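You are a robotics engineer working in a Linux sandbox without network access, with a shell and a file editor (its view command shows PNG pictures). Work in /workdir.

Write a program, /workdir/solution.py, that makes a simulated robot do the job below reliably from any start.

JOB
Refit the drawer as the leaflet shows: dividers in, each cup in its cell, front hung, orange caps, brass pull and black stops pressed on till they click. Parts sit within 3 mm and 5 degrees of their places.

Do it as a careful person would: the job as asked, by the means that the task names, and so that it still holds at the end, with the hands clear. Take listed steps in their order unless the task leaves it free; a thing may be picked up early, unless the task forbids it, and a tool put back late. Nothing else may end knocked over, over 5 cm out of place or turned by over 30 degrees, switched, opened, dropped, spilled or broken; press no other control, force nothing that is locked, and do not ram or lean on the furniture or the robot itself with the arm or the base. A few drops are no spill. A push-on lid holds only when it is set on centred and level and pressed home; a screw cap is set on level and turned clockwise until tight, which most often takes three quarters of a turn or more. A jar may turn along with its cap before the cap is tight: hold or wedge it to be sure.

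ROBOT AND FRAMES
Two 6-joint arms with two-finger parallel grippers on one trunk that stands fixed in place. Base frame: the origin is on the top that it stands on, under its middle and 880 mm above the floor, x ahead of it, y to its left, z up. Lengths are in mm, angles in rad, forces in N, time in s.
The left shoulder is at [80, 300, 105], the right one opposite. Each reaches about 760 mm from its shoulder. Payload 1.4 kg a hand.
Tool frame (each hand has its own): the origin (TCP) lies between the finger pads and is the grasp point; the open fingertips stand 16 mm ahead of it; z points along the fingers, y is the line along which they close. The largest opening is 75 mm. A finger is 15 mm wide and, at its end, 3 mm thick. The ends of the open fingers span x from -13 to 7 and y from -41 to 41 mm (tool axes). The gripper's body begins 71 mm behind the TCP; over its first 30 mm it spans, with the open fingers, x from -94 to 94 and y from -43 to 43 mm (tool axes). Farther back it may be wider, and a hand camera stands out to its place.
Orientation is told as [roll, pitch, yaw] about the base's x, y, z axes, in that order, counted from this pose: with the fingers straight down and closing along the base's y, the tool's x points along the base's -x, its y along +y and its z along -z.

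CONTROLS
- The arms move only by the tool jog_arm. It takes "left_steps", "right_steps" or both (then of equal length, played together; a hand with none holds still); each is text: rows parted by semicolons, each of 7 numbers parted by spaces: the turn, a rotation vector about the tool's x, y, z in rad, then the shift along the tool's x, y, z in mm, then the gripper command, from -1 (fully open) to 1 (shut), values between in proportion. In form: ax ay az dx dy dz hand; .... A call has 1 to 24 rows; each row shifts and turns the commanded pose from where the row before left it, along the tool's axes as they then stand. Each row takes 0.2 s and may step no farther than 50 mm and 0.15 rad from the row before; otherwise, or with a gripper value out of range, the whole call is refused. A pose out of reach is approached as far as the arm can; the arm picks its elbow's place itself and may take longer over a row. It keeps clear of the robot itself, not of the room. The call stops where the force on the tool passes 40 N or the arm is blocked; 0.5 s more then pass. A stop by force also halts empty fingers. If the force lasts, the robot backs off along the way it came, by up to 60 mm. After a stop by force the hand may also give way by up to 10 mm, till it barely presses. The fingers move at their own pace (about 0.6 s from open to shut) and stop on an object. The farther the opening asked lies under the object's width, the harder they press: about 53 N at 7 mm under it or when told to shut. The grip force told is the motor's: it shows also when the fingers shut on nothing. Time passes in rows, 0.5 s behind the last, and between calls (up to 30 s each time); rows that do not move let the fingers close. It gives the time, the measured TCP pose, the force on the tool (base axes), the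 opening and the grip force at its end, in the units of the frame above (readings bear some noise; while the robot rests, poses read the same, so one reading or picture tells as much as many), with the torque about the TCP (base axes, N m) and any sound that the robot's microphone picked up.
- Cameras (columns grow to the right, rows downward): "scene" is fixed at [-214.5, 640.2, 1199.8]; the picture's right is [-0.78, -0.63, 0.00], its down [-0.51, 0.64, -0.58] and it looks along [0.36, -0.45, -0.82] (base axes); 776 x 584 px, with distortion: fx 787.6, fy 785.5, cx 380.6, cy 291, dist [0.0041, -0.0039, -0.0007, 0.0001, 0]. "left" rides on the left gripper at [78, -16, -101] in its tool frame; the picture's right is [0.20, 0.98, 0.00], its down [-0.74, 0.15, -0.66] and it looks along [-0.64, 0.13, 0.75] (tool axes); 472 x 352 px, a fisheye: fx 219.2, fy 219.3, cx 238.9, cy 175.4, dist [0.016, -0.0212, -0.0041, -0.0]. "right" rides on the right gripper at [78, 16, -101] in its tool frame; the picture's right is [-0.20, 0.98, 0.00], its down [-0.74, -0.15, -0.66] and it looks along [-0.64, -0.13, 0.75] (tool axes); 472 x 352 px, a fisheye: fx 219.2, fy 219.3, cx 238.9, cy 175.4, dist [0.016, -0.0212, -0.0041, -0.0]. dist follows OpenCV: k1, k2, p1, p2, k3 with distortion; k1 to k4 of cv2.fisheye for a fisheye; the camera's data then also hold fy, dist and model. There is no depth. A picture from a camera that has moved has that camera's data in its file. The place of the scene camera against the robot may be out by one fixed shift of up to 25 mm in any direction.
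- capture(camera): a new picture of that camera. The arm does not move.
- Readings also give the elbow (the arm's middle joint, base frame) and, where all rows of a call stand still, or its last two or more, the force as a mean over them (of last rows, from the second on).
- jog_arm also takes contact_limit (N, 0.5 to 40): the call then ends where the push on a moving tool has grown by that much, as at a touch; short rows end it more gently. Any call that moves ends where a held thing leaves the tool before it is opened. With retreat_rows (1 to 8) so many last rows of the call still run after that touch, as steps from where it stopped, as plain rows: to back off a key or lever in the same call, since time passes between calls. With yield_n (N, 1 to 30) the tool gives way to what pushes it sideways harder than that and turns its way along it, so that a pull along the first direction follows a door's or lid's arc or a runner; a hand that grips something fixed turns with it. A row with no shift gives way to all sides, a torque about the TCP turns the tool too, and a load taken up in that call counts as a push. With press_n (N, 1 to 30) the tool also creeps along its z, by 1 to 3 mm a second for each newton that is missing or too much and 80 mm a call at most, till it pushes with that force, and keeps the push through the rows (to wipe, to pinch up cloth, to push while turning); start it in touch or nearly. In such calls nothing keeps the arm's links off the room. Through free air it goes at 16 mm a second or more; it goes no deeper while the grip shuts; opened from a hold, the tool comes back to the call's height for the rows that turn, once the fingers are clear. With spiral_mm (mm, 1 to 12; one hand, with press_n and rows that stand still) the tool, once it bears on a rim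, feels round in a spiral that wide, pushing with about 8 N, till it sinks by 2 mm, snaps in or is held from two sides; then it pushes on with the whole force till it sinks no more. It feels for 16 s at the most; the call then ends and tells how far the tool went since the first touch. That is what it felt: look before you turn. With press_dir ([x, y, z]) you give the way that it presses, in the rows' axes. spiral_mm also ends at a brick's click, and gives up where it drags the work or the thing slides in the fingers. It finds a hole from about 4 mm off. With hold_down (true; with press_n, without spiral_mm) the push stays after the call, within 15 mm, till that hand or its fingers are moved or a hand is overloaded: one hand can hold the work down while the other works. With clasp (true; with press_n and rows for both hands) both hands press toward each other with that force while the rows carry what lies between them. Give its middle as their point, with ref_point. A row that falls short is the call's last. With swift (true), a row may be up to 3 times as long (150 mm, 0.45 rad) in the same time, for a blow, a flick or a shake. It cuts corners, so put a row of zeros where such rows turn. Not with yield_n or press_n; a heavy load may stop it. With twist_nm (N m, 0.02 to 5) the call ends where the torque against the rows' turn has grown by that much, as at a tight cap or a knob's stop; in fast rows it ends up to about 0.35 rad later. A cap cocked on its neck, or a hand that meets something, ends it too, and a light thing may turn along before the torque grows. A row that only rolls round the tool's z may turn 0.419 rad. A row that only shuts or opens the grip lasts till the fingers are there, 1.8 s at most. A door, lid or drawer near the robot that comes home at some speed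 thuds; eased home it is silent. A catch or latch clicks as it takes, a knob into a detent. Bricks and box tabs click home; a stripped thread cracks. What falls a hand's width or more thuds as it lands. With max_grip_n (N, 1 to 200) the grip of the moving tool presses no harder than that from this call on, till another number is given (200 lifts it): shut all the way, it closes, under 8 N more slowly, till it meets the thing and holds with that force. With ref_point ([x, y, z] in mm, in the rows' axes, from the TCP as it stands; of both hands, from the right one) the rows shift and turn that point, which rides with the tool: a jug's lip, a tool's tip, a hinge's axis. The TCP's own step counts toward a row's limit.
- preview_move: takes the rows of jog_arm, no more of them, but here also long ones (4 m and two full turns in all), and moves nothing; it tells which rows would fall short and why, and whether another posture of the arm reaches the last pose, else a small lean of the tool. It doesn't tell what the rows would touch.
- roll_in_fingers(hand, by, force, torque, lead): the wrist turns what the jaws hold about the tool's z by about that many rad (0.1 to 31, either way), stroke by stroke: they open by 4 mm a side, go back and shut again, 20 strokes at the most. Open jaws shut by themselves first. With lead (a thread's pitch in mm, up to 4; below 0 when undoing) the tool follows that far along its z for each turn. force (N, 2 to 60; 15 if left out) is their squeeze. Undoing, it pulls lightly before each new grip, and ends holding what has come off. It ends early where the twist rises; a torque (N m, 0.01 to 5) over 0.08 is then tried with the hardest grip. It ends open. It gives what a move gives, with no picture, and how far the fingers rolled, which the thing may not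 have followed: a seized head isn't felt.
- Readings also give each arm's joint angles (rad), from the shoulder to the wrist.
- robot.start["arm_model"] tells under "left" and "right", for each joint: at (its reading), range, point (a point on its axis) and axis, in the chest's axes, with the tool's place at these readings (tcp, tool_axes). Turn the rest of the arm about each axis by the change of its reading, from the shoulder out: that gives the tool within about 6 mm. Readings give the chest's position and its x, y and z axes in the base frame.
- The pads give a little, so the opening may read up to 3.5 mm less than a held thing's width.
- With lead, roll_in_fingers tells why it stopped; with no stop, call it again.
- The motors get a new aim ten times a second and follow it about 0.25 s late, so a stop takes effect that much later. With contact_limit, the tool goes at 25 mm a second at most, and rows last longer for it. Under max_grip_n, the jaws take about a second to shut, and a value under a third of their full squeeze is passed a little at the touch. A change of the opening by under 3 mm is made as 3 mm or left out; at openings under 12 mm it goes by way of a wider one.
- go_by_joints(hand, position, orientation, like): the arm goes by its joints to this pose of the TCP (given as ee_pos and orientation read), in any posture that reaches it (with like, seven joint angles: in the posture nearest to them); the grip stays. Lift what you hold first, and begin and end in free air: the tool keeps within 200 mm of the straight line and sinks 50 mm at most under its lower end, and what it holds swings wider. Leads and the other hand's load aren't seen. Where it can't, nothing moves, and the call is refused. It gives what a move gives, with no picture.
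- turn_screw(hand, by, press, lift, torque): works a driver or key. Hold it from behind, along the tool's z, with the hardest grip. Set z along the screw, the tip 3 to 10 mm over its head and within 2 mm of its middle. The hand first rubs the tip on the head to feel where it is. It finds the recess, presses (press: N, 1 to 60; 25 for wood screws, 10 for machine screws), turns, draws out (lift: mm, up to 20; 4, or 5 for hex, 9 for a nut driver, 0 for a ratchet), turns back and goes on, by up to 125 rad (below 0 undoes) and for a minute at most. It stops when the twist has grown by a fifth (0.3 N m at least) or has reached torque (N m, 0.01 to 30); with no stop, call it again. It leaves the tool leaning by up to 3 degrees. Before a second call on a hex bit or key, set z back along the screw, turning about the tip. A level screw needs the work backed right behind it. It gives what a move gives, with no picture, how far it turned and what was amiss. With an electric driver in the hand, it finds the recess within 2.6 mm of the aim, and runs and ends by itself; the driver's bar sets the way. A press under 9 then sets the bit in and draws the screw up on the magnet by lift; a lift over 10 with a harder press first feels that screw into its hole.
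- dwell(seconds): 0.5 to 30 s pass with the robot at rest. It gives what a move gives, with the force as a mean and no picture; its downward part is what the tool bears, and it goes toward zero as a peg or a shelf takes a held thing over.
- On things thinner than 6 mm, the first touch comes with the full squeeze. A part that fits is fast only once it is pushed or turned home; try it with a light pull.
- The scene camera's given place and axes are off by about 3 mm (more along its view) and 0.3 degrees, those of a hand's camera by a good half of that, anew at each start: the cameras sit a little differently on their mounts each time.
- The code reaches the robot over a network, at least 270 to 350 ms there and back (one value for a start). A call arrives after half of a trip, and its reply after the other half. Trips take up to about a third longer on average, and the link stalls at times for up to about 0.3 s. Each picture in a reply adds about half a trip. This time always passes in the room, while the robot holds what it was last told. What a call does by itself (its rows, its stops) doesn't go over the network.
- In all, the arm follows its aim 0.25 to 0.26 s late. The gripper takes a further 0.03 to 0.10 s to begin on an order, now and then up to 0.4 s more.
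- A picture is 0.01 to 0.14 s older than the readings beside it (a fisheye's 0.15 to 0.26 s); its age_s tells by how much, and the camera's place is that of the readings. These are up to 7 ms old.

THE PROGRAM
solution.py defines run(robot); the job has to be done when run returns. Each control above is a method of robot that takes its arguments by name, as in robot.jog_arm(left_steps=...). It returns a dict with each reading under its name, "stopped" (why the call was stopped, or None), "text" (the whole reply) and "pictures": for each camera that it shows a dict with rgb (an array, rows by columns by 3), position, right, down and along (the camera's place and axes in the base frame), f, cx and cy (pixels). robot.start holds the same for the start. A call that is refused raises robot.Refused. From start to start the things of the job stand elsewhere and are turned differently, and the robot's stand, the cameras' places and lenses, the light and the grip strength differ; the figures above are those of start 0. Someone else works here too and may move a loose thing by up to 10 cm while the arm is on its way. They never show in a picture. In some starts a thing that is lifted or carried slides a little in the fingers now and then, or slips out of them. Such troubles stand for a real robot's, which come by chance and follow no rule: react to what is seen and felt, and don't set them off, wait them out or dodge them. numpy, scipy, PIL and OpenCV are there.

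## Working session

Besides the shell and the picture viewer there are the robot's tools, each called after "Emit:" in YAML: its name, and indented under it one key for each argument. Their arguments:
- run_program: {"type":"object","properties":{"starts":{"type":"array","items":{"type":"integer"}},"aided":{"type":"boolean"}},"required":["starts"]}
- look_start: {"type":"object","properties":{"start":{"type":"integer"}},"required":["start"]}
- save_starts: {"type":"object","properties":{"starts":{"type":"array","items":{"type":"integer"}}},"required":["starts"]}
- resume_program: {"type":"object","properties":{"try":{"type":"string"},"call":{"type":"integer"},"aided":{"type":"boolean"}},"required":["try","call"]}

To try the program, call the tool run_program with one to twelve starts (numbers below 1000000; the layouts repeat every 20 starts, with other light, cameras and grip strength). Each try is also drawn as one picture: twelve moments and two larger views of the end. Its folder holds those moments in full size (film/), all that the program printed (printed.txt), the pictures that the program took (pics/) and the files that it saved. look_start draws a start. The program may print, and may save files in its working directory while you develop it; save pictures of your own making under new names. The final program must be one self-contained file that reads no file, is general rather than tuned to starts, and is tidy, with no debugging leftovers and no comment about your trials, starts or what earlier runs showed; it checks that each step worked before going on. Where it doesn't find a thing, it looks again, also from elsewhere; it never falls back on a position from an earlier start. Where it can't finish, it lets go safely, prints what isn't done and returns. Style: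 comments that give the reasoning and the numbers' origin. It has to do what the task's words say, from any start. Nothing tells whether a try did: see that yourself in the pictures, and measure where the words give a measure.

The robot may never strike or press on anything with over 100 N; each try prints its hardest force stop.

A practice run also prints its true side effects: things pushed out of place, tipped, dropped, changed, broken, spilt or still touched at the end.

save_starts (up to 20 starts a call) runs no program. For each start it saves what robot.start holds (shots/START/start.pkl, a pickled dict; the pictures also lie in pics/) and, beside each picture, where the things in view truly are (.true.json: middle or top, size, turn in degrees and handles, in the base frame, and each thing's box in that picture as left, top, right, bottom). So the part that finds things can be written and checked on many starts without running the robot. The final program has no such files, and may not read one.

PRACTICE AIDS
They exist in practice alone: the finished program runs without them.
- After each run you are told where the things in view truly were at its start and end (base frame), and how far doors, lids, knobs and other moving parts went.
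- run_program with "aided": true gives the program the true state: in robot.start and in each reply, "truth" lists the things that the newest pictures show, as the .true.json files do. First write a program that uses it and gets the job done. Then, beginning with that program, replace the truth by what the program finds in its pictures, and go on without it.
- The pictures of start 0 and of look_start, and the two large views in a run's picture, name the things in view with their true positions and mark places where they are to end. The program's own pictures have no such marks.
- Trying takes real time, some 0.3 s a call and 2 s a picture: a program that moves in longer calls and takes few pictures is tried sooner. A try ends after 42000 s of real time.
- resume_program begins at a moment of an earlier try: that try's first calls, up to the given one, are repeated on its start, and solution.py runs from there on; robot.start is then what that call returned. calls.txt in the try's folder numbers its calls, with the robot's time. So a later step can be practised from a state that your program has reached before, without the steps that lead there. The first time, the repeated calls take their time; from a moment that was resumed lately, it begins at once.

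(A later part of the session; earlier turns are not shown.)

```bash
cd /workdir && cat src/f_skills.py src/g_job.py mk.py dev/wrap.py dev/ld.py dev/fl.py
```

```text
# ---------------------------------------------------------------- handling

TIPS = 16               # mm that the fingertips stand ahead of the tool's origin
HAND_MARKS = np.array([(x, y, 0) for x in (-25, 25) for y in (-25, 25)], float)


def resting_doubt(part, shift=3.0):
    """A part that stands on something can hardly tilt or change its height."""
    return spread_of((shift, shift, 0.4), (0.004, 0.004, 2 * shift / part.size.max()))


def held_doubt(arm, scale=1.0):
    """A held part can slide and turn only in the plane of the pads."""
    return spread_of(np.array([2.0, 0.8, 2.0]) * scale, np.array([0.008, 0.03, 0.006]) * scale,
                     arm.hand.pose[:3, :3])


def offset(part, pose):
    """How far the part's marks are from where pose would put them."""
    return carry(part.pose, part.marks) - carry(pose, part.marks)


class Fitter(Bench):

    def strain(self, arm, tools, height, opening, but):
        """A cost of working at these tool poses and as far above; endless where it can't be done."""
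        low, high = arm.solve(tools), arm.solve(raised(tools, height))
        margin = np.minimum(arm.margin(low), arm.margin(high))
        usable = margin > LIMIT_MARGIN
        low, high, cost = low[usable], high[usable], np.full(len(tools), np.inf)
        if usable.any():
            clear = room(carry(tools[usable], arm.shape(opening).skin), self.obstacles(arm, but)).min(-1)
            tight = np.maximum(10 - np.minimum(arm.elbow_room(low), arm.elbow_room(high)), 0)
            cost[usable] = np.where(clear > 0.3, 0.02 / (margin[usable] - 0.05) + tight / 30
                                    + 1.5 / np.maximum(clear, 0.3), np.inf)
        return cost

    def choose_grip(self, arm, part, goal, height):
        """The grip that serves both to pick the part and to place it, and the goal's best turn."""
        but, options = [part] + self.other(arm).bodies(), []
        goals = np.array([goal @ upright(0, 0, 0, turn) for turn in part.turns])
        for width in {width for _, width, _ in part.grips}:
            grips = np.array([grip for grip, w, _ in part.grips if w == width])
            tilts = np.array([tilt for _, w, tilt in part.grips if w == width])
            picks = self.strain(arm, part.pose @ grips, height - part.pose[2, 3], min(width + 20, 75), but)
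            for grip, cost in zip(grips, picks + np.abs(tilts)):
                if np.isfinite(cost):
                    places = self.strain(arm, goals @ grip, height - goal[2, 3], width + 8, but)
                    options.append((cost + places.min(), grip, width, goals[places.argmin()]))
        for cost, grip, width, goal in sorted(options, key=lambda option: option[0])[:12]:
            tool = part.pose @ grip
            lifted = raised(tool, height - part.pose[2, 3])
            if np.isfinite(cost) and arm.can_follow(arm.solve(np.array([lifted, tool]))):
                return grip, width, goal
        raise Setback("no grip on the %s can be reached" % part.name)

    def pick(self, arm, part, grip, width, height):
        """Grip the part and lift its underside to height."""
        reach_in = part.size[2] - grip[2, 3] + TIPS     # how far the tips go below its top
        arm.set_opening(min(width + 20, 75), max_grip_n=200)
        self.go(arm, arm.solve(raised(part.pose @ grip, reach_in + 24)))
        arm.slide(raised(part.pose @ grip, reach_in + 10), 30, settle=2)
        part.known = False
        fit = self.measure(part, [self.look(arm)], resting_doubt(part, 1.5))
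        if fit < 0.2:
            raise Setback("the %s is not where it was" % part.name)
        tool = part.pose @ grip
        arm.aim(raised(tool, reach_in + 5), HAND_MARKS, 1.0)
        arm.slide(tool, 22, settle=2)
        arm.aim(tool, HAND_MARKS, 1.0)
        arm.relax()
        arm.set_opening(0, max_grip_n=part.squeeze)
        if not width - 4.5 < arm.opening < width + 2:
            raise Setback("the fingers missed the %s" % part.name)
        # The pads have centred and squared it; only an offset in their plane is left.
        away = gap(np.eye(4), inv(tool) @ arm.tool()) * (1, 0, 1, 0, 1, 0)
        arm.load, arm.in_hand = part, inv(grip @ frame(away[:3], away[3:]))
        arm.slide(raised(tool, 16), 25, free=False)
        arm.slide(raised(tool, height - (tool @ arm.in_hand)[2, 3]), 70)

    def watch(self, arm, helper):
        """Measure the held part with both cameras."""
        views = [self.look(arm), self.look(helper)]
        fit = self.measure(arm.load, views, held_doubt(arm))
        return fit

    def align(self, arm, pose, tolerance):
        """Hold the part at pose, to within tolerance sideways."""
        part, helper = arm.load, self.other(arm)
        arm.slide(pose @ inv(arm.in_hand), 25, settle=2)
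        for _ in range(4):
            arm.aim(pose @ inv(arm.in_hand), carry(arm.in_hand, part.marks), 0.6 * tolerance)
            self.watch(arm, helper)
            if norm(offset(part, pose) * (1, 1, 0.3), axis=1).max() < tolerance:
                return

    def sink(self, arm, goal, entry):
        """Lower the held part to its goal in short steps. Gives False where it is held up.

        The arm is so soft that 3 mm of lag mean about 4 N, so nothing is forced.
        """
        part = arm.load
        height = part.pose[2, 3] - goal[2, 3]
        while height > 0:
            height = max(min(height, entry) - (7 if height > entry - 7 else 14), -1)
            arm.slide(raised(goal, height) @ inv(arm.in_hand), SLOW, free=False)
            if offset(part, raised(goal, height))[:, 2].max() > 4:
                return False
        return True

    def release(self, arm, width, height):
        """Let go without pressing, and lift the fingertips to height."""
        arm.relax()
        arm.load = None
        arm.set_opening(min(width + 9, 75), max_grip_n=200)
        tool = arm.tool()
        arm.slide(raised(tool, 25), 30)
        arm.slide(raised(tool, max(height + TIPS - tool[2, 3], 26)), 80)

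    def insert(self, arm, part, goal, entry, height):
        """Take a part to its goal. It meets its guides entry mm above that; it travels at height."""
        helper = self.other(arm)
        grip, width, goal = self.choose_grip(arm, part, goal, height)
        self.go(helper, helper.home)
        self.pick(arm, part, grip, width, height)
        self.go(arm, arm.solve(raised(goal, height - goal[2, 3]) @ inv(arm.in_hand)))
        view = self.look(arm)
        self.measure(part, [view], held_doubt(arm))
        helper.set_opening(0)
        self.view_of(helper, part, held_doubt(arm), [view])
        for _ in range(4):
            self.align(arm, raised(goal, entry + 5), 0.5)
            if self.sink(arm, goal, entry):
                break
            arm.slide(raised(goal, entry + 12) @ inv(arm.in_hand), 25, free=False)
        else:
            raise Setback("the %s does not go in" % part.name)
        self.release(arm, width, height)
        self.measure(part, [self.look(arm), self.look(helper)], spread_of([1.5] * 3, [0.01] * 3))
        part.known = True


# ---------------------------------------------------------------- the job

TRAVEL = STUD_TOP + 14      # height of a carried part's underside


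class Job(Fitter):

    def __init__(self, robot):
        self.longs = [make_divider("long divider", 306, SHORT_GROOVES, 36) for _ in LONG_GROOVES]
        self.shorts = [make_divider("short divider", 206, LONG_GROOVES, 0) for _ in SHORT_GROOVES]
        for part, y in zip(self.longs, (371, 408)):
            part.pose = upright(33, y, BOARD)
        for part, y in zip(self.shorts, (223, 260, 297, 334)):
            part.pose = upright(-12, y, BOARD)
        super().__init__(robot, self.longs + self.shorts)

    def survey(self):
        for arm, s in ((self.left, 1), (self.right, -1)):
            arm.sync()
            for k, (point, yaw, tilt) in enumerate((((0, 190, 165), -1.4, 0.1), ((-20, 70, 150), -0.3, 0.15),
                                     ((0, 290, 140), 0.9, 0), ((-10, 300, 150), -1.2, 0.0))):
                angles = arm.solve(hand_pose(np.multiply(point, (1, s, 1)), s * yaw, tilt))
                if k == 0:
                    arm.follow(arm.line(raised(arm.tool(), 20)), 60)
                    arm.follow([angles], FAST)
                else:
                    self.go(arm, angles)
                view = self.look(arm)
                if k == 0:
                    self.left.home = self.left.solve(hand_pose((0, 300, 160), 0, 0.1))
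                    self.right.home = self.right.solve(hand_pose((0, -300, 165), 0, 0.1))
                if arm is self.left and k == 3:
                    for part in self.parts:
                        part.known = self.measure(part, [view], resting_doubt(part)) > 0.3

    def steps(self):
        yield self.survey
        for part, x in zip(self.longs, LONG_GROOVES):
            yield lambda: self.insert(self.left, part, upright(x, 0, FLOOR, np.pi / 2), RIM - FLOOR, TRAVEL)
        for part, y in zip(self.shorts, SHORT_GROOVES):
            yield lambda: self.insert(self.left, part, upright(0, y, FLOOR), RIM - FLOOR, TRAVEL)


def run(robot):
    job = Job(robot)
    for step in job.steps():
        step()
# mk.py final | mk.py dev STEPS [resume_run step] [-v]
import sys,glob,pickle,zlib,base64
a=[x for x in sys.argv[1:] if x!='-v']
src=''.join(open(f).read() for f in sorted(glob.glob('src/*.py')))
if a[0]=='dev':
    res=''
    if len(a)>2:
        st=pickle.load(open(glob.glob('runs/%s*/log.pkl'%a[2])[0],'rb'))['states'][int(a[3])]; print('resume at call',pickle.loads(st)['n']); res=base64.b64encode(zlib.compress(st)).decode()
    src+=open('dev/wrap.py').read()+'\nSTEPS=%s\nVERBOSE=%s\nRESUME=%r\n'%(a[1],'-v' in sys.argv,res)
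compile(src,'s','exec'); open('solution.py','w').write(src)


# ======================================================== development only
import pickle, time, traceback, functools, base64, zlib
np.set_printoptions(precision=2, suppress=True, linewidth=200)
LOG = []; DEV = dict(n=0, clock=0.0, job=None, depth=0)
def say(*a): print('[%d %.0fs]' % (DEV['n'], DEV['clock']) + ' ' * DEV['depth'], *a)
class Spy:
    def __init__(s, robot): s.r = robot; s.start = robot.start; s.Refused = robot.Refused
    def __getattr__(s, name):
        f = getattr(s.r, name)
        def g(**kw):
            DEV['n'] += 1
            try: r = f(**kw)
            except s.r.Refused as e: say('REFUSED', name, e); raise
            DEV['clock'] = r.get('clock', DEV['clock'])
            extra = [l for l in r['text'].split('\n') if not l.startswith(('clock', 'left_', 'right_', 'chest', 'left joints', 'right joints', 'truth', 'every row'))]
            if name != 'capture' and (extra or r.get('stopped')): say('  <%s>' % name, r.get('stopped'), ' | '.join(extra)[:400])
            if name == 'capture':
                DEV['pic'] = r['pictures'][kw['camera']]; DEV['truth'] = r.get('truth')
            LOG.append(dict(k=name, n=DEV['n'], kw={k: v for k, v in kw.items() if 'steps' not in k}, side=[k for k in kw if 'steps' in k], r={k: v for k, v in r.items() if k not in ('pictures', 'text')}))
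            return r
        return g
def snapshot(job):
    return dict(parts=[(p.pose.copy(), p.known) for p in job.parts], hands=[(a.hand.pose.copy(), a.hand_opening) for a in (job.left, job.right)])
def hook(cls, name, after=None, before=None):
    if not hasattr(cls, name): return
    f = getattr(cls, name)
    @functools.wraps(f)
    def g(self, *a, **k):
        pre = before(self, *a, **k) if before else None
        DEV['depth'] += 1
        try: out = f(self, *a, **k)
        finally: DEV['depth'] -= 1
        if after: after(self, out, pre, *a, **k)
        return out
    setattr(cls, name, g)
MM = np.array([1, 1, 1, 1e3, 1e3, 1e3])
def showp(T): return '%s %s' % (np.round(T[:3, 3] + (297, 0, 0), 1), np.round(np.degrees(Rotation.from_matrix(T[:3, :3]).as_euler('xyz')), 1))
def a_locate(s, out, pre, *a): DEV.setdefault('fits', []).append(round(float(out[0]), 2)); DEV['info'] = out[2]
def a_look(s, view, pre, arm):
    say('look', arm.side[0], DEV['fits'][:3], len(DEV['fits']), 'innov', gap(pre, view.pose) * MM); DEV['fits'] = []
    view.n = DEV['n']
    LOG.append(dict(k='look', n=DEV['n'], side=arm.side, pose=view.pose.copy(), info=DEV['info'], located=view.located, angles=arm.angles, motors=arm.motors, command=arm.command, state=arm.state.copy(), load=arm.load and arm.load.name, world=snapshot(s),
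                    pic={k: v for k, v in DEV['pic'].items() if k != 'rgb'}, png=cv2.imencode('.jpg', DEV['pic']['rgb'], [1, 97, cv2.IMWRITE_JPEG_SAMPLING_FACTOR, cv2.IMWRITE_JPEG_SAMPLING_FACTOR_444])[1]))
def a_measure(s, fit, pre, part, views, spread):
    say('measure', part.name, len(views), 'fit %.2f' % fit, 'moved', gap(pre, part.pose) * MM, 'at', showp(part.pose))
    LOG.append(dict(k='measure', n=DEV['n'], part=s.parts.index(part), before=pre, after=part.pose.copy(), spread=spread, views=[v.n for v in views], fit=fit, world=snapshot(s)))
def a_follow(s, out, pre, path, speed, settle=0, free=True):
    LOG.append(dict(k='follow', n=DEV['n'], side=s.side, q0=pre[0], c0=pre[1], aim=np.array(path[-1]), q1=s.angles, m1=s.motors, c1=s.command, speed=speed, settle=settle, free=free, load=s.load and s.load.name))
    if VERBOSE or not free: say('follow', s.side[0], speed, 'dq', (path[-1] - pre[0]) * 1e3, 'err', (s.angles - path[-1]) * 1e3, 'xyz', gap(s.tool(path[-1]), s.tool())[:3], 'z %.1f' % (s.load or s.hand).pose[2, 3])
def a_aim(s, out, pre, pose, marks, tol): say('aim', s.side[0], DEV['n'] - pre[0], 'calls, from %.2f to' % pre[1], '%.2f' % norm((carry(pose, marks) - carry(s.tool(), marks)) * (1, 1, .3), axis=1).max(), 'tol', tol)
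hook(Bench, 'locate', a_locate); hook(Bench, 'look', a_look, lambda s, arm: arm.camera())
hook(Bench, 'measure', a_measure, lambda s, part, *a: part.pose.copy())
hook(Arm, 'follow', a_follow, lambda s, *a, **k: (s.angles, s.command))
hook(Arm, 'aim', a_aim, lambda s, pose, marks, tol: (DEV['n'], norm((carry(pose, marks) - carry(s.tool(), marks)) * (1, 1, .3), axis=1).max()))
hook(Arm, 'set_opening', lambda s, o, p, w, **k: say('opening', s.side[0], w, '->', s.opening))
hook(Bench, 'route', lambda s, o, p, arm, goal: say('route', arm.side[0], 'to', showp(arm.tool(goal) @ DOWN), 'ok' if o is not None else 'NONE'))
hook(Fitter, 'choose_grip', lambda s, o, p, arm, part, *a: say('grip', part.name, 'pick', showp(part.pose @ o[0] @ DOWN), 'w', o[1], 'place', showp(o[2] @ o[0] @ DOWN)))
hook(Fitter, 'sink', lambda s, o, p, arm, goal, *a, **k: say('SINK', o, 'offset', offset(arm.load, goal).mean(0), offset(arm.load, goal)[:, 2]))
for _n in ('insert', 'pick', 'align', 'release', 'press', 'find', 'set_down'): hook(Fitter, _n, None, (lambda n: lambda s, *a, **k: say(n.upper(), *[x.name for x in a if isinstance(x, Part)]))(_n))
ARM_KEYS = ('state', 'spread', 'motors', 'play', 'lags', 'command', 'synced', 'asked_opening', 'seen_at', 'home', 'mount', 'rest', 'points', 'axes', 'screws', 'rest_tool', 'limits')
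def save_state(job): return dict(arms=[{k: getattr(a, k) for k in ARM_KEYS} for a in (job.left, job.right)], parts={(p.name, i): (p.pose, p.known) for i, p in enumerate(job.parts)}, n=DEV['n'])
def load_state(job, st):
    for a, d in zip((job.left, job.right), st['arms']):
        a.__dict__.update(d); a.hand_opening = None; a.read(job.left.robot.start)
    for i, p in enumerate(job.parts):
        if (p.name, i) in st['parts']: p.pose, p.known = st['parts'][p.name, i]
    DEV['n'] = st['n']
def run(robot):
    t0 = time.time(); states = {}
    try:
        job = DEV['job'] = Job(Spy(robot)); LOG.append(dict(k='start', n=0, r=robot.start))
        if RESUME: load_state(job, pickle.loads(zlib.decompress(base64.b64decode(RESUME))))
        for i, step in enumerate(job.steps()):
            if i not in STEPS: continue
            states[i] = pickle.dumps(save_state(job)); say('=== STEP', i, 'real %.0f' % (time.time() - t0)); step()
            states[i + 1] = pickle.dumps(save_state(job))
    except Exception:
        print(traceback.format_exc())
    say('END real %.0f' % (time.time() - t0))
    pickle.dump(dict(log=LOG, states=states), open('log.pkl', 'wb'))
# load sources + a run's log for offline work
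import sys,pickle,time,glob
exec(''.join(open(f).read() for f in sorted(glob.glob('/workdir/src/*.py'))))
np.set_printoptions(precision=2,suppress=True,linewidth=190)
class Fake:
    class Refused(Exception): pass
    def preview_move(s,**k): return dict(text='')
def showp(T): return '%s %s' % (np.round(T[:3, 3] + (297, 0, 0), 1), np.round(np.degrees(Rotation.from_matrix(T[:3, :3]).as_euler('xyz')), 1))
MM=np.array([1,1,1,1e3,1e3,1e3])
class Run:
    def __init__(s,name):
        s.dir=glob.glob('/workdir/runs/%s*'%name)[0]; d=pickle.load(open(s.dir+'/log.pkl','rb')); s.log=d['log']; s.states=d['states']
        s.robot=Fake(); s.robot.start=s.log[0]['r']; s.job=Job(s.robot); s.looks={e['n']:e for e in s.log if e['k']=='look'}
        if s.states:
            for a,d in zip((s.job.left,s.job.right),pickle.loads(s.states[min(s.states)])['arms']): a.__dict__.update(d)
    def world(s,w):
        for p,(pose,known) in zip(s.job.parts,w['parts']): p.pose,p.known=pose.copy(),known
        for a,(pose,o) in zip((s.job.left,s.job.right),w['hands']):
            a.opening=o; a.load=None; a.update_bodies(); a.hand.pose=pose.copy()
    def at(s,n):
        for e in s.looks.values():
            if e['n']<=n:
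                a=getattr(s.job,e['side']); a.state=e['state']; a.angles=e['angles']; a.motors=e['motors']; a.command=e['command']; last=e
        s.world(last['world'])
    def view(s,n):
        e=s.looks[n]; a=getattr(s.job,e['side']); rgb=cv2.imdecode(e['png'],1)
        o=e['world']['hands'][e['side']=='right'][1]
        v=View(a.lens,e['pose'].copy(),a.lens.mask(make_hand(o),a.mount),rgb); v.arm=a; v.rgb=rgb; v.n=n; v.located=e['located']; return v
    def overlay(s,view,things,sc=2,dots=True,label=''):
        im=cv2.resize(view.rgb,None,fx=sc,fy=sc,interpolation=cv2.INTER_CUBIC)
        if dots:
          for th in things:
            for e in view.visible_edges([th],s.job.obstacles(view.arm)):
              for t in (.25,.75):
                u=(view.pixels(e[0]*t+e[1]*(1-t))+.5)*sc-.5; cv2.circle(im,tuple(np.round(u*16).astype(int)),10,(0,255,0) if isinstance(th,Part) else (0,255,255),-1,cv2.LINE_AA,4)
        im=np.ascontiguousarray(im[::-1,::-1]); return im
def sheet(ims,cols,f='v/a.png',labels=None):
    ims=[np.ascontiguousarray(i) for i in ims]
    for i,l in zip(ims,labels or []): cv2.putText(i,str(l),(4,14),0,.5,(255,255,0),1)
    while len(ims)%cols: ims.append(ims[0]*0)
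    cv2.imwrite('/workdir/'+f,np.vstack([np.hstack(ims[i:i+cols]) for i in range(0,len(ims),cols)])[...,::-1])
import pickle,sys,glob,numpy as np
np.set_printoptions(precision=0,suppress=True,linewidth=200,formatter={'float':lambda v:'%5.0f'%v})
L=pickle.load(open(glob.glob('runs/%s*/log.pkl'%sys.argv[1])[0],'rb'))['log']
for e in L:
    if e['k']=='follow': print('%3d'%e['n'],e['side'][0],'%3d'%e['speed'],e['settle'],'moved',(e['q1']-e['q0'])*1e3,'cmd-m',(e['c1']-e['m1'])*1e3,'q',e['m1']*100)
    if e['k']=='look': print('%3d'%e['n'],e['side'][0],'look',' '*44,'cmd-m',(e['command']-e['motors'])*1e3)
```

```bash
cd /workdir && wc runs/011_start0/printed.txt && cut -c1-220 runs/011_start0/printed.txt | sed -n 60,200p
```

```text
  263  5576 28767 runs/011_start0/printed.txt
[49 91s]   follow l 25 dq [  5.47   0.91 106.73 -85.01   2.14   1.94] err [ 1.04 -0.91  3.56  1.77  0.26 -1.34] xyz [-1.03  0.65 -0.6 ] z 90.2
[50 93s]    follow l 25 dq [ 0.   -1.46  0.   -5.02  1.99  2.02] err [ 0.84 -0.8   6.1  -6.24  0.12  3.11] xyz [-0.24 -0.32 -1.23] z 89.6
[51 95s]    follow l 25 dq [ 0.   -3.08  0.    0.75  1.75 -2.5 ] err [ 0.    3.08 -0.38 -0.27 -1.75  0.38] xyz [-0.08 -0.34 -1.08] z 89.7
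[52 97s]    follow l 25 dq [ 0.   -3.22  0.61  0.    1.79  0.  ] err [ 0.    3.02  3.01  0.   -1.79 -0.73] xyz [-0.57  0.26 -1.94] z 88.8
[53 99s]    follow l 25 dq [ 0.   -3.1  -2.88  0.    1.73  0.  ] err [ 0.    1.94 -4.69  6.08  2.33 -0.48] xyz [0.03 0.57 0.43] z 91.2
[54 101s]    follow l 25 dq [ 0.    0.94  0.   -1.97 -2.36  0.79] err [ 0.59  0.38 -1.88  1.97 -0.03 -0.79] xyz [-0.19 -0.12  0.32] z 91.1
[55 104s]    follow l 25 dq [0.   0.63 0.   0.   1.25 1.  ] err [ 0.   -0.01 -0.53  0.   -1.25 -0.68] xyz [-0.05 -0.23  0.14] z 91.0
[56 106s]    follow l 25 dq [0.   0.   0.   0.   1.29 0.86] err [ 0.09  0.69 -1.42  0.   -1.29 -0.53] xyz [ 0.05 -0.41  0.1 ] z 91.1
[57 108s]    follow l 25 dq [0.   0.   1.47 0.   1.42 0.55] err [ 0.   -0.09  0.9  -0.52 -0.1   3.52] xyz [-0.21  0.04 -0.19] z 90.6
[57 108s]   aim l 8 calls, from 1.65 to 0.76 tol 0.3
[58 108s]   look l [0.61] 1 innov [ 0.18 -0.96  0.12 -2.57 -2.84 -1.89]
[59 108s]   look r [0.49] 1 innov [-0.26  0.37 -0.88  0.01  5.94  5.15]
[59 108s]   measure long divider 2 fit 0.56 moved [ 0.02  0.49  0.54 11.26 -4.35  2.45] at [331.2  -0.7  91.5] [  0.6   0.6 -89.8]
[60 111s]    follow l 25 dq [ -8.22  -1.05   4.08   0.   -17.25  -9.47] err [ 4.16 -1.94  0.05 -0.01  3.46  4.47] xyz [-1.05 -0.71  0.7 ] z 91.6
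[61 113s]    follow l 25 dq [-4.79  2.08  0.    0.   -4.84 -4.95] err [-2.06 -0.98 -0.25  0.   -3.17  0.59] xyz [0.21 0.17 0.46] z 91.3
[62 115s]    follow l 25 dq [ 0.    1.45  0.    0.53 -1.28 -1.95] err [-0.02 -1.45  8.03 -0.53  1.01 -1.46] xyz [-0.9   1.34 -1.53] z 89.2
[63 117s]    follow l 25 dq [ 0.    1.07 -7.41  0.   -1.04  1.43] err [-0.37 -0.94  6.72  2.04 -1.12 -1.15] xyz [-1.3   1.43 -1.4 ] z 89.3
[64 119s]    follow l 25 dq [ 0.    2.43 -8.96  0.    0.    0.86] err [-0.9   0.17 -1.5   4.67 -2.34 -0.86] xyz [-0.53  0.56  0.29] z 91.0
[65 122s]    follow l 25 dq [ 0.    3.14 -3.66  0.    0.6   0.  ] err [-0.29 -0.58  0.32  0.   -0.6   0.  ] xyz [-0.05  0.07  0.14] z 90.9
[65 122s]   aim l 6 calls, from 1.15 to 0.14 tol 0.3
[66 122s]   look l [0.61] 1 innov [ 0.47 -0.61 -0.01 -1.57 -1.75  0.22]
[67 122s]   look r [0.5] 1 innov [ 0.01  0.3  -0.48 -0.37  3.45  2.78]
[67 122s]   measure long divider 2 fit 0.55 moved [ 0.06 -0.05  0.1   0.46 -0.62  1.22] at [331.7  -0.7  91.2] [ -0.5  -0.1 -89.9]
[68 125s]    follow l 25 dq [ 0.    0.92  0.    3.78 -0.59 -1.43] err [ 0.   -0.7   0.    2.61  0.59  1.43] xyz [-0.43  0.53  0.25] z 91.1
[69 127s]    follow l 25 dq [ 0.    0.71  0.   -2.6  -0.59 -1.43] err [ 0.    1.08 -0.96  2.6   0.59 -3.52] xyz [-0.04  0.36 -0.19] z 90.6
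[70 129s]    follow l 25 dq [ 0.    0.    0.   -1.78 -0.63  3.49] err [-0.1   0.35 -0.45  1.78  0.63  0.53] xyz [-0.14  0.34 -0.03] z 90.6
[71 131s]    follow l 25 dq [ 0.    0.   -1.44  0.   -0.82 -0.62] err [-0.22  1.85 -5.   -1.23 -1.15 -0.53] xyz [ 0.9 -1.1  0.6] z 91.6
[72 133s]    follow l 25 dq [ 0.   -2.3   6.39  0.    0.63  0.  ] err [-0.86  0.43  0.95 -6.67  1.09  0.  ] xyz [ 1.36 -0.66 -0.35] z 90.5
[73 135s]    follow l 25 dq [ 0.   -0.9   0.    5.86 -2.87  0.  ] err [-0.47  0.44  0.83 -0.2  -1.42 -0.76] xyz [-0.08  0.06 -0.38] z 90.4
[73 135s]   aim l 6 calls, from 1.16 to 0.21 tol 0.3
[74 135s]   look l [0.6] 1 innov [ 0.21 -0.29  0.01  2.16  0.17 -1.51]
[75 135s]   look r [0.5] 1 innov [ 0.02  0.09 -0.28 -0.46  2.65  2.07]
[75 135s]   measure long divider 2 fit 0.54 moved [-0.04  0.47 -0.59  2.28 -0.67  0.99] at [331.    0.3  89.9] [ -0.9   0.1 -90. ]
[76 139s]   follow l 14 dq [  5.74 -17.5   70.28 -65.83  10.67   4.46] err [  1.58  -1.18 -22.54  11.26  10.74  -0.57] xyz [ 2.41 -1.02  6.25] z 85.1
[76 139s]  SINK False offset [ 2.84 -1.07 55.06] [54.74 54.83 55.29 55.39]
[77 141s]  follow l 25 dq [ -2.49   8.7  -64.2   68.17 -10.9   -0.35] err [-2.58  4.06  0.74  0.57 -1.99  0.35] xyz [ 0.4   0.64 -1.73] z 96.1
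[77 141s]  ALIGN
[78 143s]   follow l 25 dq [  2.92  -7.67  32.52 -30.31   2.05  -0.01] err [ 1.16  5.06 -7.8  -4.55  6.18  2.91] xyz [ 2.25 -1.72  0.14] z 90.9
[79 145s]    follow l 25 dq [ 0.   -8.26 12.78  0.   -3.62 -2.11] err [ 0.41 -0.4   9.05 -3.74  3.62  2.11] xyz [-0.47  1.12 -2.18] z 88.6
[80 147s]    follow l 25 dq [ 0.   -2.34 -4.85  0.   -2.69 -1.86] err [ 0.01  1.22  4.85 -0.62  0.58  1.63] xyz [-0.58  0.73 -1.73] z 89.0
[81 149s]    follow l 25 dq [ 0.   -1.64 -4.17  0.   -0.54 -1.61] err [ 0.14  0.83 -1.75  0.   -3.68  0.06] xyz [-0.24 -0.75  0.15] z 90.9
[82 151s]    follow l 25 dq [0.   0.   0.   1.55 3.96 0.  ] err [ 0.   -3.12 -1.4  -1.21 -2.72 -1.94] xyz [ 0.09 -0.72  1.58] z 92.4
[83 153s]    follow l 25 dq [0.   4.18 0.   2.45 2.69 1.91] err [ 1.92 -4.18  0.   -2.45  1.73  2.16] xyz [-0.13 -0.72  1.61] z 92.4
[84 155s]    follow l 25 dq [ 0.    2.32  2.55  0.    2.41 -0.94] err [ 0.    0.41 -2.89  1.12 -1.96 -2.41] xyz [ 0.1  -0.5   0.59] z 91.5
[85 158s]    follow l 25 dq [0.   0.   1.69 0.   1.96 2.38] err [ 0.    3.27  1.62  0.    3.38 -2.38] xyz [ 0.35  0.63 -1.68] z 89.3
[86 160s]    follow l 25 dq [ 0.   -3.9   0.   -1.51 -3.37  2.4 ] err [ 0.   -2.2   0.   -0.65 -2.24 -1.68] xyz [-0.14 -0.35  0.85] z 91.7
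[86 160s]   aim l 8 calls, from 3.38 to 0.75 tol 0.3
[87 160s]   look l [0.61] 1 innov [ 0.36 -0.48  0.09 -1.59 -2.2   2.33]
[88 160s]   look r [0.51] 1 innov [ 0.22  0.15 -0.31 -0.14  3.26  2.81]
[88 160s]   measure long divider 2 fit 0.55 moved [ 0.21 -0.35  0.39 -1.36 -0.48  0.88] at [331.8  -1.4  92.5] [  0.7  -0.3 -90. ]
[89 163s]    follow l 25 dq [ 0.    0.    6.74  0.    1.52 -1.06] err [ 0.    0.   -5.38  0.   -1.52  1.06] xyz [ 0.54 -1.05  1.42] z 92.2
[90 165s]    follow l 25 dq [ 0.    0.    5.38  0.    1.52 -1.06] err [ 0.    0.   -0.93 -0.99 -1.52  1.06] xyz [ 0.06 -0.5   0.26] z 91.0
[91 167s]    follow l 25 dq [ 0.   -0.87  2.07  0.    1.55 -1.05] err [ 0.    0.31  1.97 -0.59 -1.55  0.45] xyz [-0.39  0.04 -0.63] z 90.2
[92 169s]    follow l 25 dq [ 0.   -0.7  -1.36  0.    1.59  0.  ] err [ 0.   -0.91  1.83 -1.38  2.68  0.  ] xyz [ 0.28  0.37 -0.12] z 90.7
[93 171s]    follow l 25 dq [ 0.    0.    0.    0.   -2.7  -0.51] err [ 0.   -0.69  0.   -0.54  2.7  -2.16] xyz [0.51 0.22 0.27] z 90.9
[94 173s]    follow l 25 dq [ 0.    0.55  0.    0.   -2.67  2.37] err [ 0.86  3.94 -2.22  0.    0.11 -1.08] xyz [ 0.19 -0.61 -0.93] z 89.8
[95 175s]    follow l 25 dq [ 0.   -4.29  2.51  0.    1.72  1.47] err [ 0.    3.7  -2.51  0.   -1.72 -1.47] xyz [ 0.28 -0.64 -0.76] z 90.0
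[96 177s]    follow l 25 dq [ 0.   -3.7   2.51  0.    1.72  1.47] err [ 0.    3.12 -2.51  0.   -1.03  0.84] xyz [ 0.25 -0.55 -0.53] z 90.2
[96 177s]   aim l 8 calls, from 1.87 to 0.66 tol 0.3
[97 177s]   look l [0.61] 1 innov [-0.01 -0.47  0.34 -2.33 -1.38  1.32]
[98 177s]   look r [0.5] 1 innov [ 0.07  0.04 -0.32  0.5   1.8   1.95]
[98 177s]   measure long divider 2 fit 0.55 moved [-0.01  0.12  0.04  2.94 -1.07  1.16] at [331.5  -1.   90.9] [  0.7   0.  -89.8]
[99 180s]    follow l 25 dq [ 0.   -3.36  4.88  0.    1.13 -3.32] err [ 0.   -4.28  5.71 -0.54  0.27 -0.77] xyz [-0.74  0.91  0.13] z 91.0
[100 183s]    follow l 25 dq [ 0.    0.66  0.   -4.55  0.    0.83] err [ 1.19  0.94  4.58  1.73  1.93 -0.83] xyz [-1.01  0.96 -1.59] z 89.2
[101 185s]    follow l 25 dq [ 0.   -3.83  0.   -5.91  0.    1.48] err [ 0.   -2.4   2.22 -6.56  0.89  1.61] xyz [ 0.75 -0.68  0.42] z 91.2
[102 187s]    follow l 25 dq [ 0.    0.86  0.    4.54  0.   -1.46] err [ 0.   -1.37  4.83 -4.89  0.02  1.46] xyz [ 0.01 -0.06 -0.69] z 90.1
[103 189s]    follow l 25 dq [ 0.   -1.6   0.    0.58  0.   -1.41] err [ 0.   -1.29  1.37  4.44  0.    1.41] xyz [-1.01  1.03  0.07] z 90.8
[104 191s]    follow l 25 dq [ 0.    4.33 -6.33  0.    0.   -1.45] err [ 0.    1.58 -1.78  4.4   0.    1.45] xyz [-0.5   0.48 -0.19] z 90.6
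[105 193s]    follow l 25 dq [ 0.    0.    0.   -2.86  0.   -1.46] err [ 0.22  2.33 -4.36  2.86  1.04  1.46] xyz [ 0.2  -0.17  0.23] z 90.9
[106 195s]    follow l 25 dq [ 0.   -0.77  1.18  0.   -1.01 -1.41] err [ 0.    0.38 -2.15  0.    1.01 -2.66] xyz [ 0.56 -0.24  0.43] z 91.3
[106 195s]   aim l 8 calls, from 1.37 to 1.05 tol 0.3
[107 195s]   look l [0.61] 1 innov [ 0.1  -0.01  0.51 -0.69 -0.88 -2.24]
[108 195s]   look r [0.5] 1 innov [-0.09  0.14 -0.19  0.09  0.83  1.24]
[108 195s]   measure long divider 2 fit 0.55 moved [-0.27  0.02  0.22 -0.89  1.49 -2.71] at [331.5  -0.5  92.1] [  1.2  -0.1 -90.4]
[109 198s]    follow l 25 dq [0.   1.87 1.79 0.   0.86 6.38] err [ 0.   -1.09  1.43  0.    0.76 -3.09] xyz [0.   0.33 0.04] z 90.9
[110 200s]    follow l 25 dq [ 0.    0.    0.   -1.3  -0.72  3.13] err [ 0.    0.52  0.42  1.3  -0.04  1.32] xyz [-0.33  0.29 -0.32] z 90.6
[111 202s]    follow l 25 dq [ 0.   -0.55  0.   -1.69  0.   -1.3 ] err [ 0.   -0.31  0.97  1.69 -1.85 -0.68] xyz [-0.62  0.25 -0.16] z 90.7
[112 204s]    follow l 25 dq [ 0.    0.    0.   -2.57  1.87  0.68] err [ 0.   -0.02  0.    2.57 -1.87  2.68] xyz [-0.77  0.24 -0.03] z 90.7
[113 206s]    follow l 25 dq [ 0.    0.    0.   -2.57  1.87 -2.67] err [ 0.   -0.21  0.01  1.84  1.69  2.67] xyz [-0.21  0.52  0.05] z 90.8
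[114 208s]    follow l 25 dq [ 0.    0.    0.   -1.84 -1.66 -2.67] err [ 0.   -1.98  2.21 -0.    1.66  1.76] xyz [-0.22  0.57  0.17] z 91.0
[115 211s]    follow l 25 dq [ 0.    0.52  0.   -1.96 -1.63 -1.74] err [ 0.87  1.24  0.   -7.4   1.61 -2.91] xyz [ 1.29 -1.38 -0.38] z 90.4
[116 213s]    follow l 25 dq [ 0.   -1.31  0.    7.31  0.    3.37] err [ 0.    1.26  0.89  6.36 -3.6  -3.37] xyz [-1.44  0.86 -0.8 ] z 90.0
[116 213s]   aim l 8 calls, from 1.58 to 2.50 tol 0.3
[117 213s]   look l [0.6] 1 innov [-0.18 -0.03  0.37 -1.85  0.25  2.04]
[118 213s]   look r [0.49] 1 innov [ 0.16  0.02 -0.17  0.53  0.4   1.23]
[118 213s]   measure long divider 2 fit 0.54 moved [ 0.19 -0.04  0.04 -0.9  -0.83  2.98] at [329.5   0.7  90.5] [  0.7   0.1 -90. ]
[119 216s]   follow l 14 dq [ -6.41  11.96  28.69 -32.56 -12.33  -4.99] err [ -1.28 -10.     1.24  -3.65 -14.42   0.95] xyz [-1.15 -1.73  3.58] z 82.4
[119 216s]  SINK False offset [-1.21 -2.22 52.39] [49.56 49.54 55.24 55.23]
[120 218s]  follow l 25 dq [  0.36  17.21 -87.48  82.91  14.27  -1.87] err [-1.55 -1.46 -1.92  1.49 -0.41 -1.42] xyz [0.46 0.36 1.05] z 98.9
[120 218s]  ALIGN
[121 220s]   follow l 25 dq [  1.89  -2.03  34.98 -31.15   0.47   1.76] err [-1.24  0.42  4.62 -1.78  1.08  2.58] xyz [ 0.02  0.9  -1.34] z 89.5
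[122 222s]    follow l 25 dq [ 0.   -1.54 -2.48  0.   -3.72 -3.33] err [ 2.99  0.39  2.48 -0.73 -0.26  1.54] xyz [-1.23 -0.57 -0.81] z 89.9
[123 224s]    follow l 25 dq [ 0.   -2.4   0.   -1.73  6.69  0.  ] err [ 0.    1.94 -0.42  1.56 -4.06 -2.1 ] xyz [-0.58 -0.27 -0.65] z 90.2
[124 226s]    follow l 25 dq [ 0.   -1.68  0.   -1.24  4.08  2.42] err [ 0.    1.68 -3.2   1.24  2.96 -2.42] xyz [0.76 0.02 0.18] z 91.0
[125 228s]    follow l 25 dq [ 0.   -0.83  1.81  0.   -2.96  2.41] err [ 0.2  -3.53  1.24 -2.82 -1.46  6.33] xyz [-0.3  -0.49  1.06] z 91.9
[126 231s]    follow l 25 dq [ 0.    1.54  1.9   0.    1.92 -6.15] err [ 1.35  4.78 -3.88  0.    1.68 -3.44] xyz [ 0.6  -0.84 -0.82] z 90.0
[127 233s]    follow l 25 dq [ 0.   -4.84  3.74  0.    1.22  4.22] err [ 0.    2.86 -2.86 -0.14 -0.69 -4.22] xyz [ 0.58 -0.59 -0.34] z 90.5
[128 235s]    follow l 25 dq [ 0.   -2.98  3.02  0.    0.7   4.23] err [ 0.    2.3  -1.33  0.    0.69 -4.23] xyz [ 0.5  -0.15 -0.53] z 90.3
[129 237s]    follow l 25 dq [ 0.   -2.31  1.33  0.   -0.69  4.22] err [ 0.    0.28 -1.33  0.   -2.41  0.2 ] xyz [-0.11 -0.5   0.24] z 91.1
[129 237s]   aim l 8 calls, from 1.27 to 0.62 tol 0.3
[130 237s]   look l [0.6] 1 innov [ 0.04 -0.32 -0.06 -1.36 -1.82  2.76]
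[131 237s]   look r [0.5] 1 innov [ 0.18  0.09 -0.24  0.74  1.07  1.56]
[131 237s]   measure long divider 2 fit 0.55 moved [ 0.11 -0.02 -0.25 -1.77  0.96 -0.29] at [331.3  -1.   91. ] [  0.4  -0.2 -89.9]
[132 240s]    follow l 25 dq [ 0.    0.    0.    3.82  1.7  -2.35] err [ 0.   -2.04  2.55 -3.82 -0.96  2.35] xyz [-0.   -0.35  0.15] z 91.1
[133 242s]    follow l 25 dq [ 0.    0.    1.67  0.    0.98 -2.3 ] err [ 0.    0.   -1.67  6.61 -0.98 -3.01] xyz [-0.83  0.79  0.37] z 91.0
[134 244s]    follow l 25 dq [ 0.    0.78  0.   -5.05  0.97  2.95] err [0.12 0.83 8.12 1.3  1.64 5.68] xyz [-1.46  1.71 -2.45] z 88.3
[135 246s]    follow l 25 dq [ 0.    0.   -9.54  0.   -1.39 -5.61] err [ 0.    0.   -0.15 -2.37  1.39  1.79] xyz [ 0.51 -0.29  0.07] z 90.9
[136 248s]    follow l 25 dq [ 0.    0.    0.    2.45 -1.38 -1.77] err [ 1.18 -0.29  0.98 -2.37  1.38 -2.53] xyz [ 0.17 -0.42 -0.13] z 90.7
[137 250s]    follow l 25 dq [ 0.   -1.32  1.56  0.    1.17  3.25] err [ 0.    0.39 -1.63  2.82 -0.24  3.35] xyz [-0.4   0.2   0.25] z 91.1
[138 252s]    follow l 25 dq [ 0.    0.65  0.   -1.38  0.   -3.36] err [ 0.   -1.02  9.88 -5.55  0.    3.36] xyz [-0.69  0.65 -2.14] z 88.7
[139 254s]    follow l 25 dq [ 0.   -2.84 -3.62  0.    0.   -3.33] err [ 0.    2.61 -8.86  0.43  2.13 -2.09] xyz [ 1.61 -1.15  1.33] z 92.1
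[139 254s]   aim l 8 calls, from 1.18 to 2.37 tol 0.3
[140 254s]   look l [0.62] 1 innov [ 0.08 -0.12  0.24  0.48 -0.38 -1.27]
[141 254s]   look r [0.5] 1 innov [ 0.23  0.22 -0.31  0.84  1.1   1.1 ]
[141 254s]   measure long divider 2 fit 0.55 moved [-0.3   0.09 -0.23 -0.4   0.76 -1.77] at [332.6  -1.4  92.2] [  0.9  -0.3 -90.2]
[142 258s]    follow l 25 dq [ 0.   -1.92  8.11  0.    0.    4.35] err [ 0.   -1.18 -3.3   0.    0.   -4.35] xyz [ 0.64 -0.52  1.32] z 92.1
[143 260s]    follow l 25 dq [0.   1.16 3.3  0.   0.   4.35] err [ 0.    0.54  8.54  0.    0.22 -0.64] xyz [-1.17  1.42 -2.44] z 88.4
[144 262s]    follow l 25 dq [ 0.    0.   -8.58  0.   -0.71  0.6 ] err [ 0.    0.    7.56  0.   -4.97  3.6 ] xyz [-1.87  0.67 -1.98] z 88.6
[145 264s]    follow l 25 dq [ 0.    0.   -7.57  0.    4.97 -3.55] err [ 0.16  0.25 -0.27  0.   -0.42  3.55] xyz [-0.21 -0.14 -0.02] z 90.6
[146 266s]    follow l 25 dq [ 0.    0.    0.    0.    0.78 -3.39] err [ 0.    0.    0.68  0.   -0.78 -6.16] xyz [ 0.07  0.02 -0.18] z 90.4
[147 268s]    follow l 25 dq [ 0.   -1.01  0.    0.    0.79  5.9 ] err [ 0.   -0.37 -1.19  0.   -0.79 -5.9 ] xyz [ 0.32 -0.28  0.45] z 91.3
[148 270s]    follow l 25 dq [0.   0.67 0.81 0.   0.8  6.03] err [ 0.   -0.4   8.   -0.43  1.35 -0.  ] xyz [-0.92  1.39 -1.94] z 88.9
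[149 272s]    follow l 25 dq [ 0.    0.   -7.47  0.   -1.33  0.  ] err [ 0.35  0.77  5.51 -0.57  1.33  6.18] xyz [-0.89  0.85 -1.73] z 89.1
[149 272s]   aim l 8 calls, from 2.65 to 2.19 tol 0.3
[150 272s]   look l [0.6] 1 innov [ 0.39 -0.49  0.29 -2.73 -1.76  0.99]
[151 272s]   look r [0.49] 1 innov [ 0.11  0.05 -0.18  0.56  0.29  0.87]
[151 272s]   measure long divider 2 fit 0.55 moved [ 0.26 -0.23  0.41 -0.59  0.21  1.84] at [330.8   0.1  89.9] [  0.4   0.1 -89.5]
[152 275s]    follow l 25 dq [ 0.   -2.29  0.    0.   -1.27 -8.24] err [ 0.   -1.56 -2.63 -0.52  1.27  8.24] xyz [ 0.23 -0.36  1.29] z 92.1
[153 277s]    follow l 25 dq [ 0.    0.86  3.59  0.   -1.27 -8.35] err [ 0.    1.93 -6.28  0.    0.14 -8.19] xyz [ 1.31 -1.02  0.91] z 91.7
[154 279s]    follow l 25 dq [ 0.   -1.93  6.28  0.    0.    8.14] err [ 0.   -0.28 -4.24 -0.13 -1.19  2.51] xyz [ 0.36 -0.85  1.22] z 92.0
[155 282s]    follow l 25 dq [ 0.    0.    4.43  0.    1.06 -2.5 ] err [ 0.   -2.56  5.62 -0.42 -0.28  2.5 ] xyz [-0.93  0.83 -0.49] z 90.4
[156 284s]    follow l 25 dq [ 0.    2.49 -5.17  0.    0.   -2.52] err [ 0.03 -2.49  5.61 -1.32  0.1   2.52] xyz [-0.74  0.71 -0.51] z 90.3
[157 286s]    follow l 25 dq [ 0.    1.58 -4.15  0.    0.   -2.48] err [ 0.15 -1.37  2.86  0.    0.03  2.48] xyz [-0.58  0.44 -0.23] z 90.5
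[158 288s]    follow l 25 dq [ 0.    1.32 -2.88  0.    0.56 -2.36] err [ 0.02  1.14 -1.55  0.    1.01 -5.28] xyz [ 0.59 -0.15 -0.03] z 90.7
[159 290s]    follow l 25 dq [ 0.    0.    0.    1.38 -1.    5.24] err [ 0.6   0.   -6.66 -0.14  1.    5.28] xyz [ 0.69 -1.16  1.75] z 92.5
[159 290s]   aim l 8 calls, from 1.47 to 2.08 tol 0.3
[160 290s]   look l [0.61] 1 innov [-0.03 -0.34  0.4  -0.24  1.31  0.57]
[161 290s]   look r [0.5] 1 innov [ 0.    0.02 -0.05  0.52  0.11  0.71]
[161 290s]   measure long divider 2 fit 0.56 moved [-0.31  0.11  0.07  1.57 -0.33 -0.59] at [331.5  -1.5  92.9] [  0.8  -0.2 -89.7]
[162 293s]   follow l 14 dq [ -4.99   3.77  50.14 -40.05 -10.16  -8.34] err [  0.5   -3.77  -5.61  -3.88 -10.78   4.77] xyz [-0.27 -2.99  2.98] z 81.8
[162 293s]  SINK False offset [-0.28 -3.43 51.79] [49.24 49.24 54.33 54.33]
```

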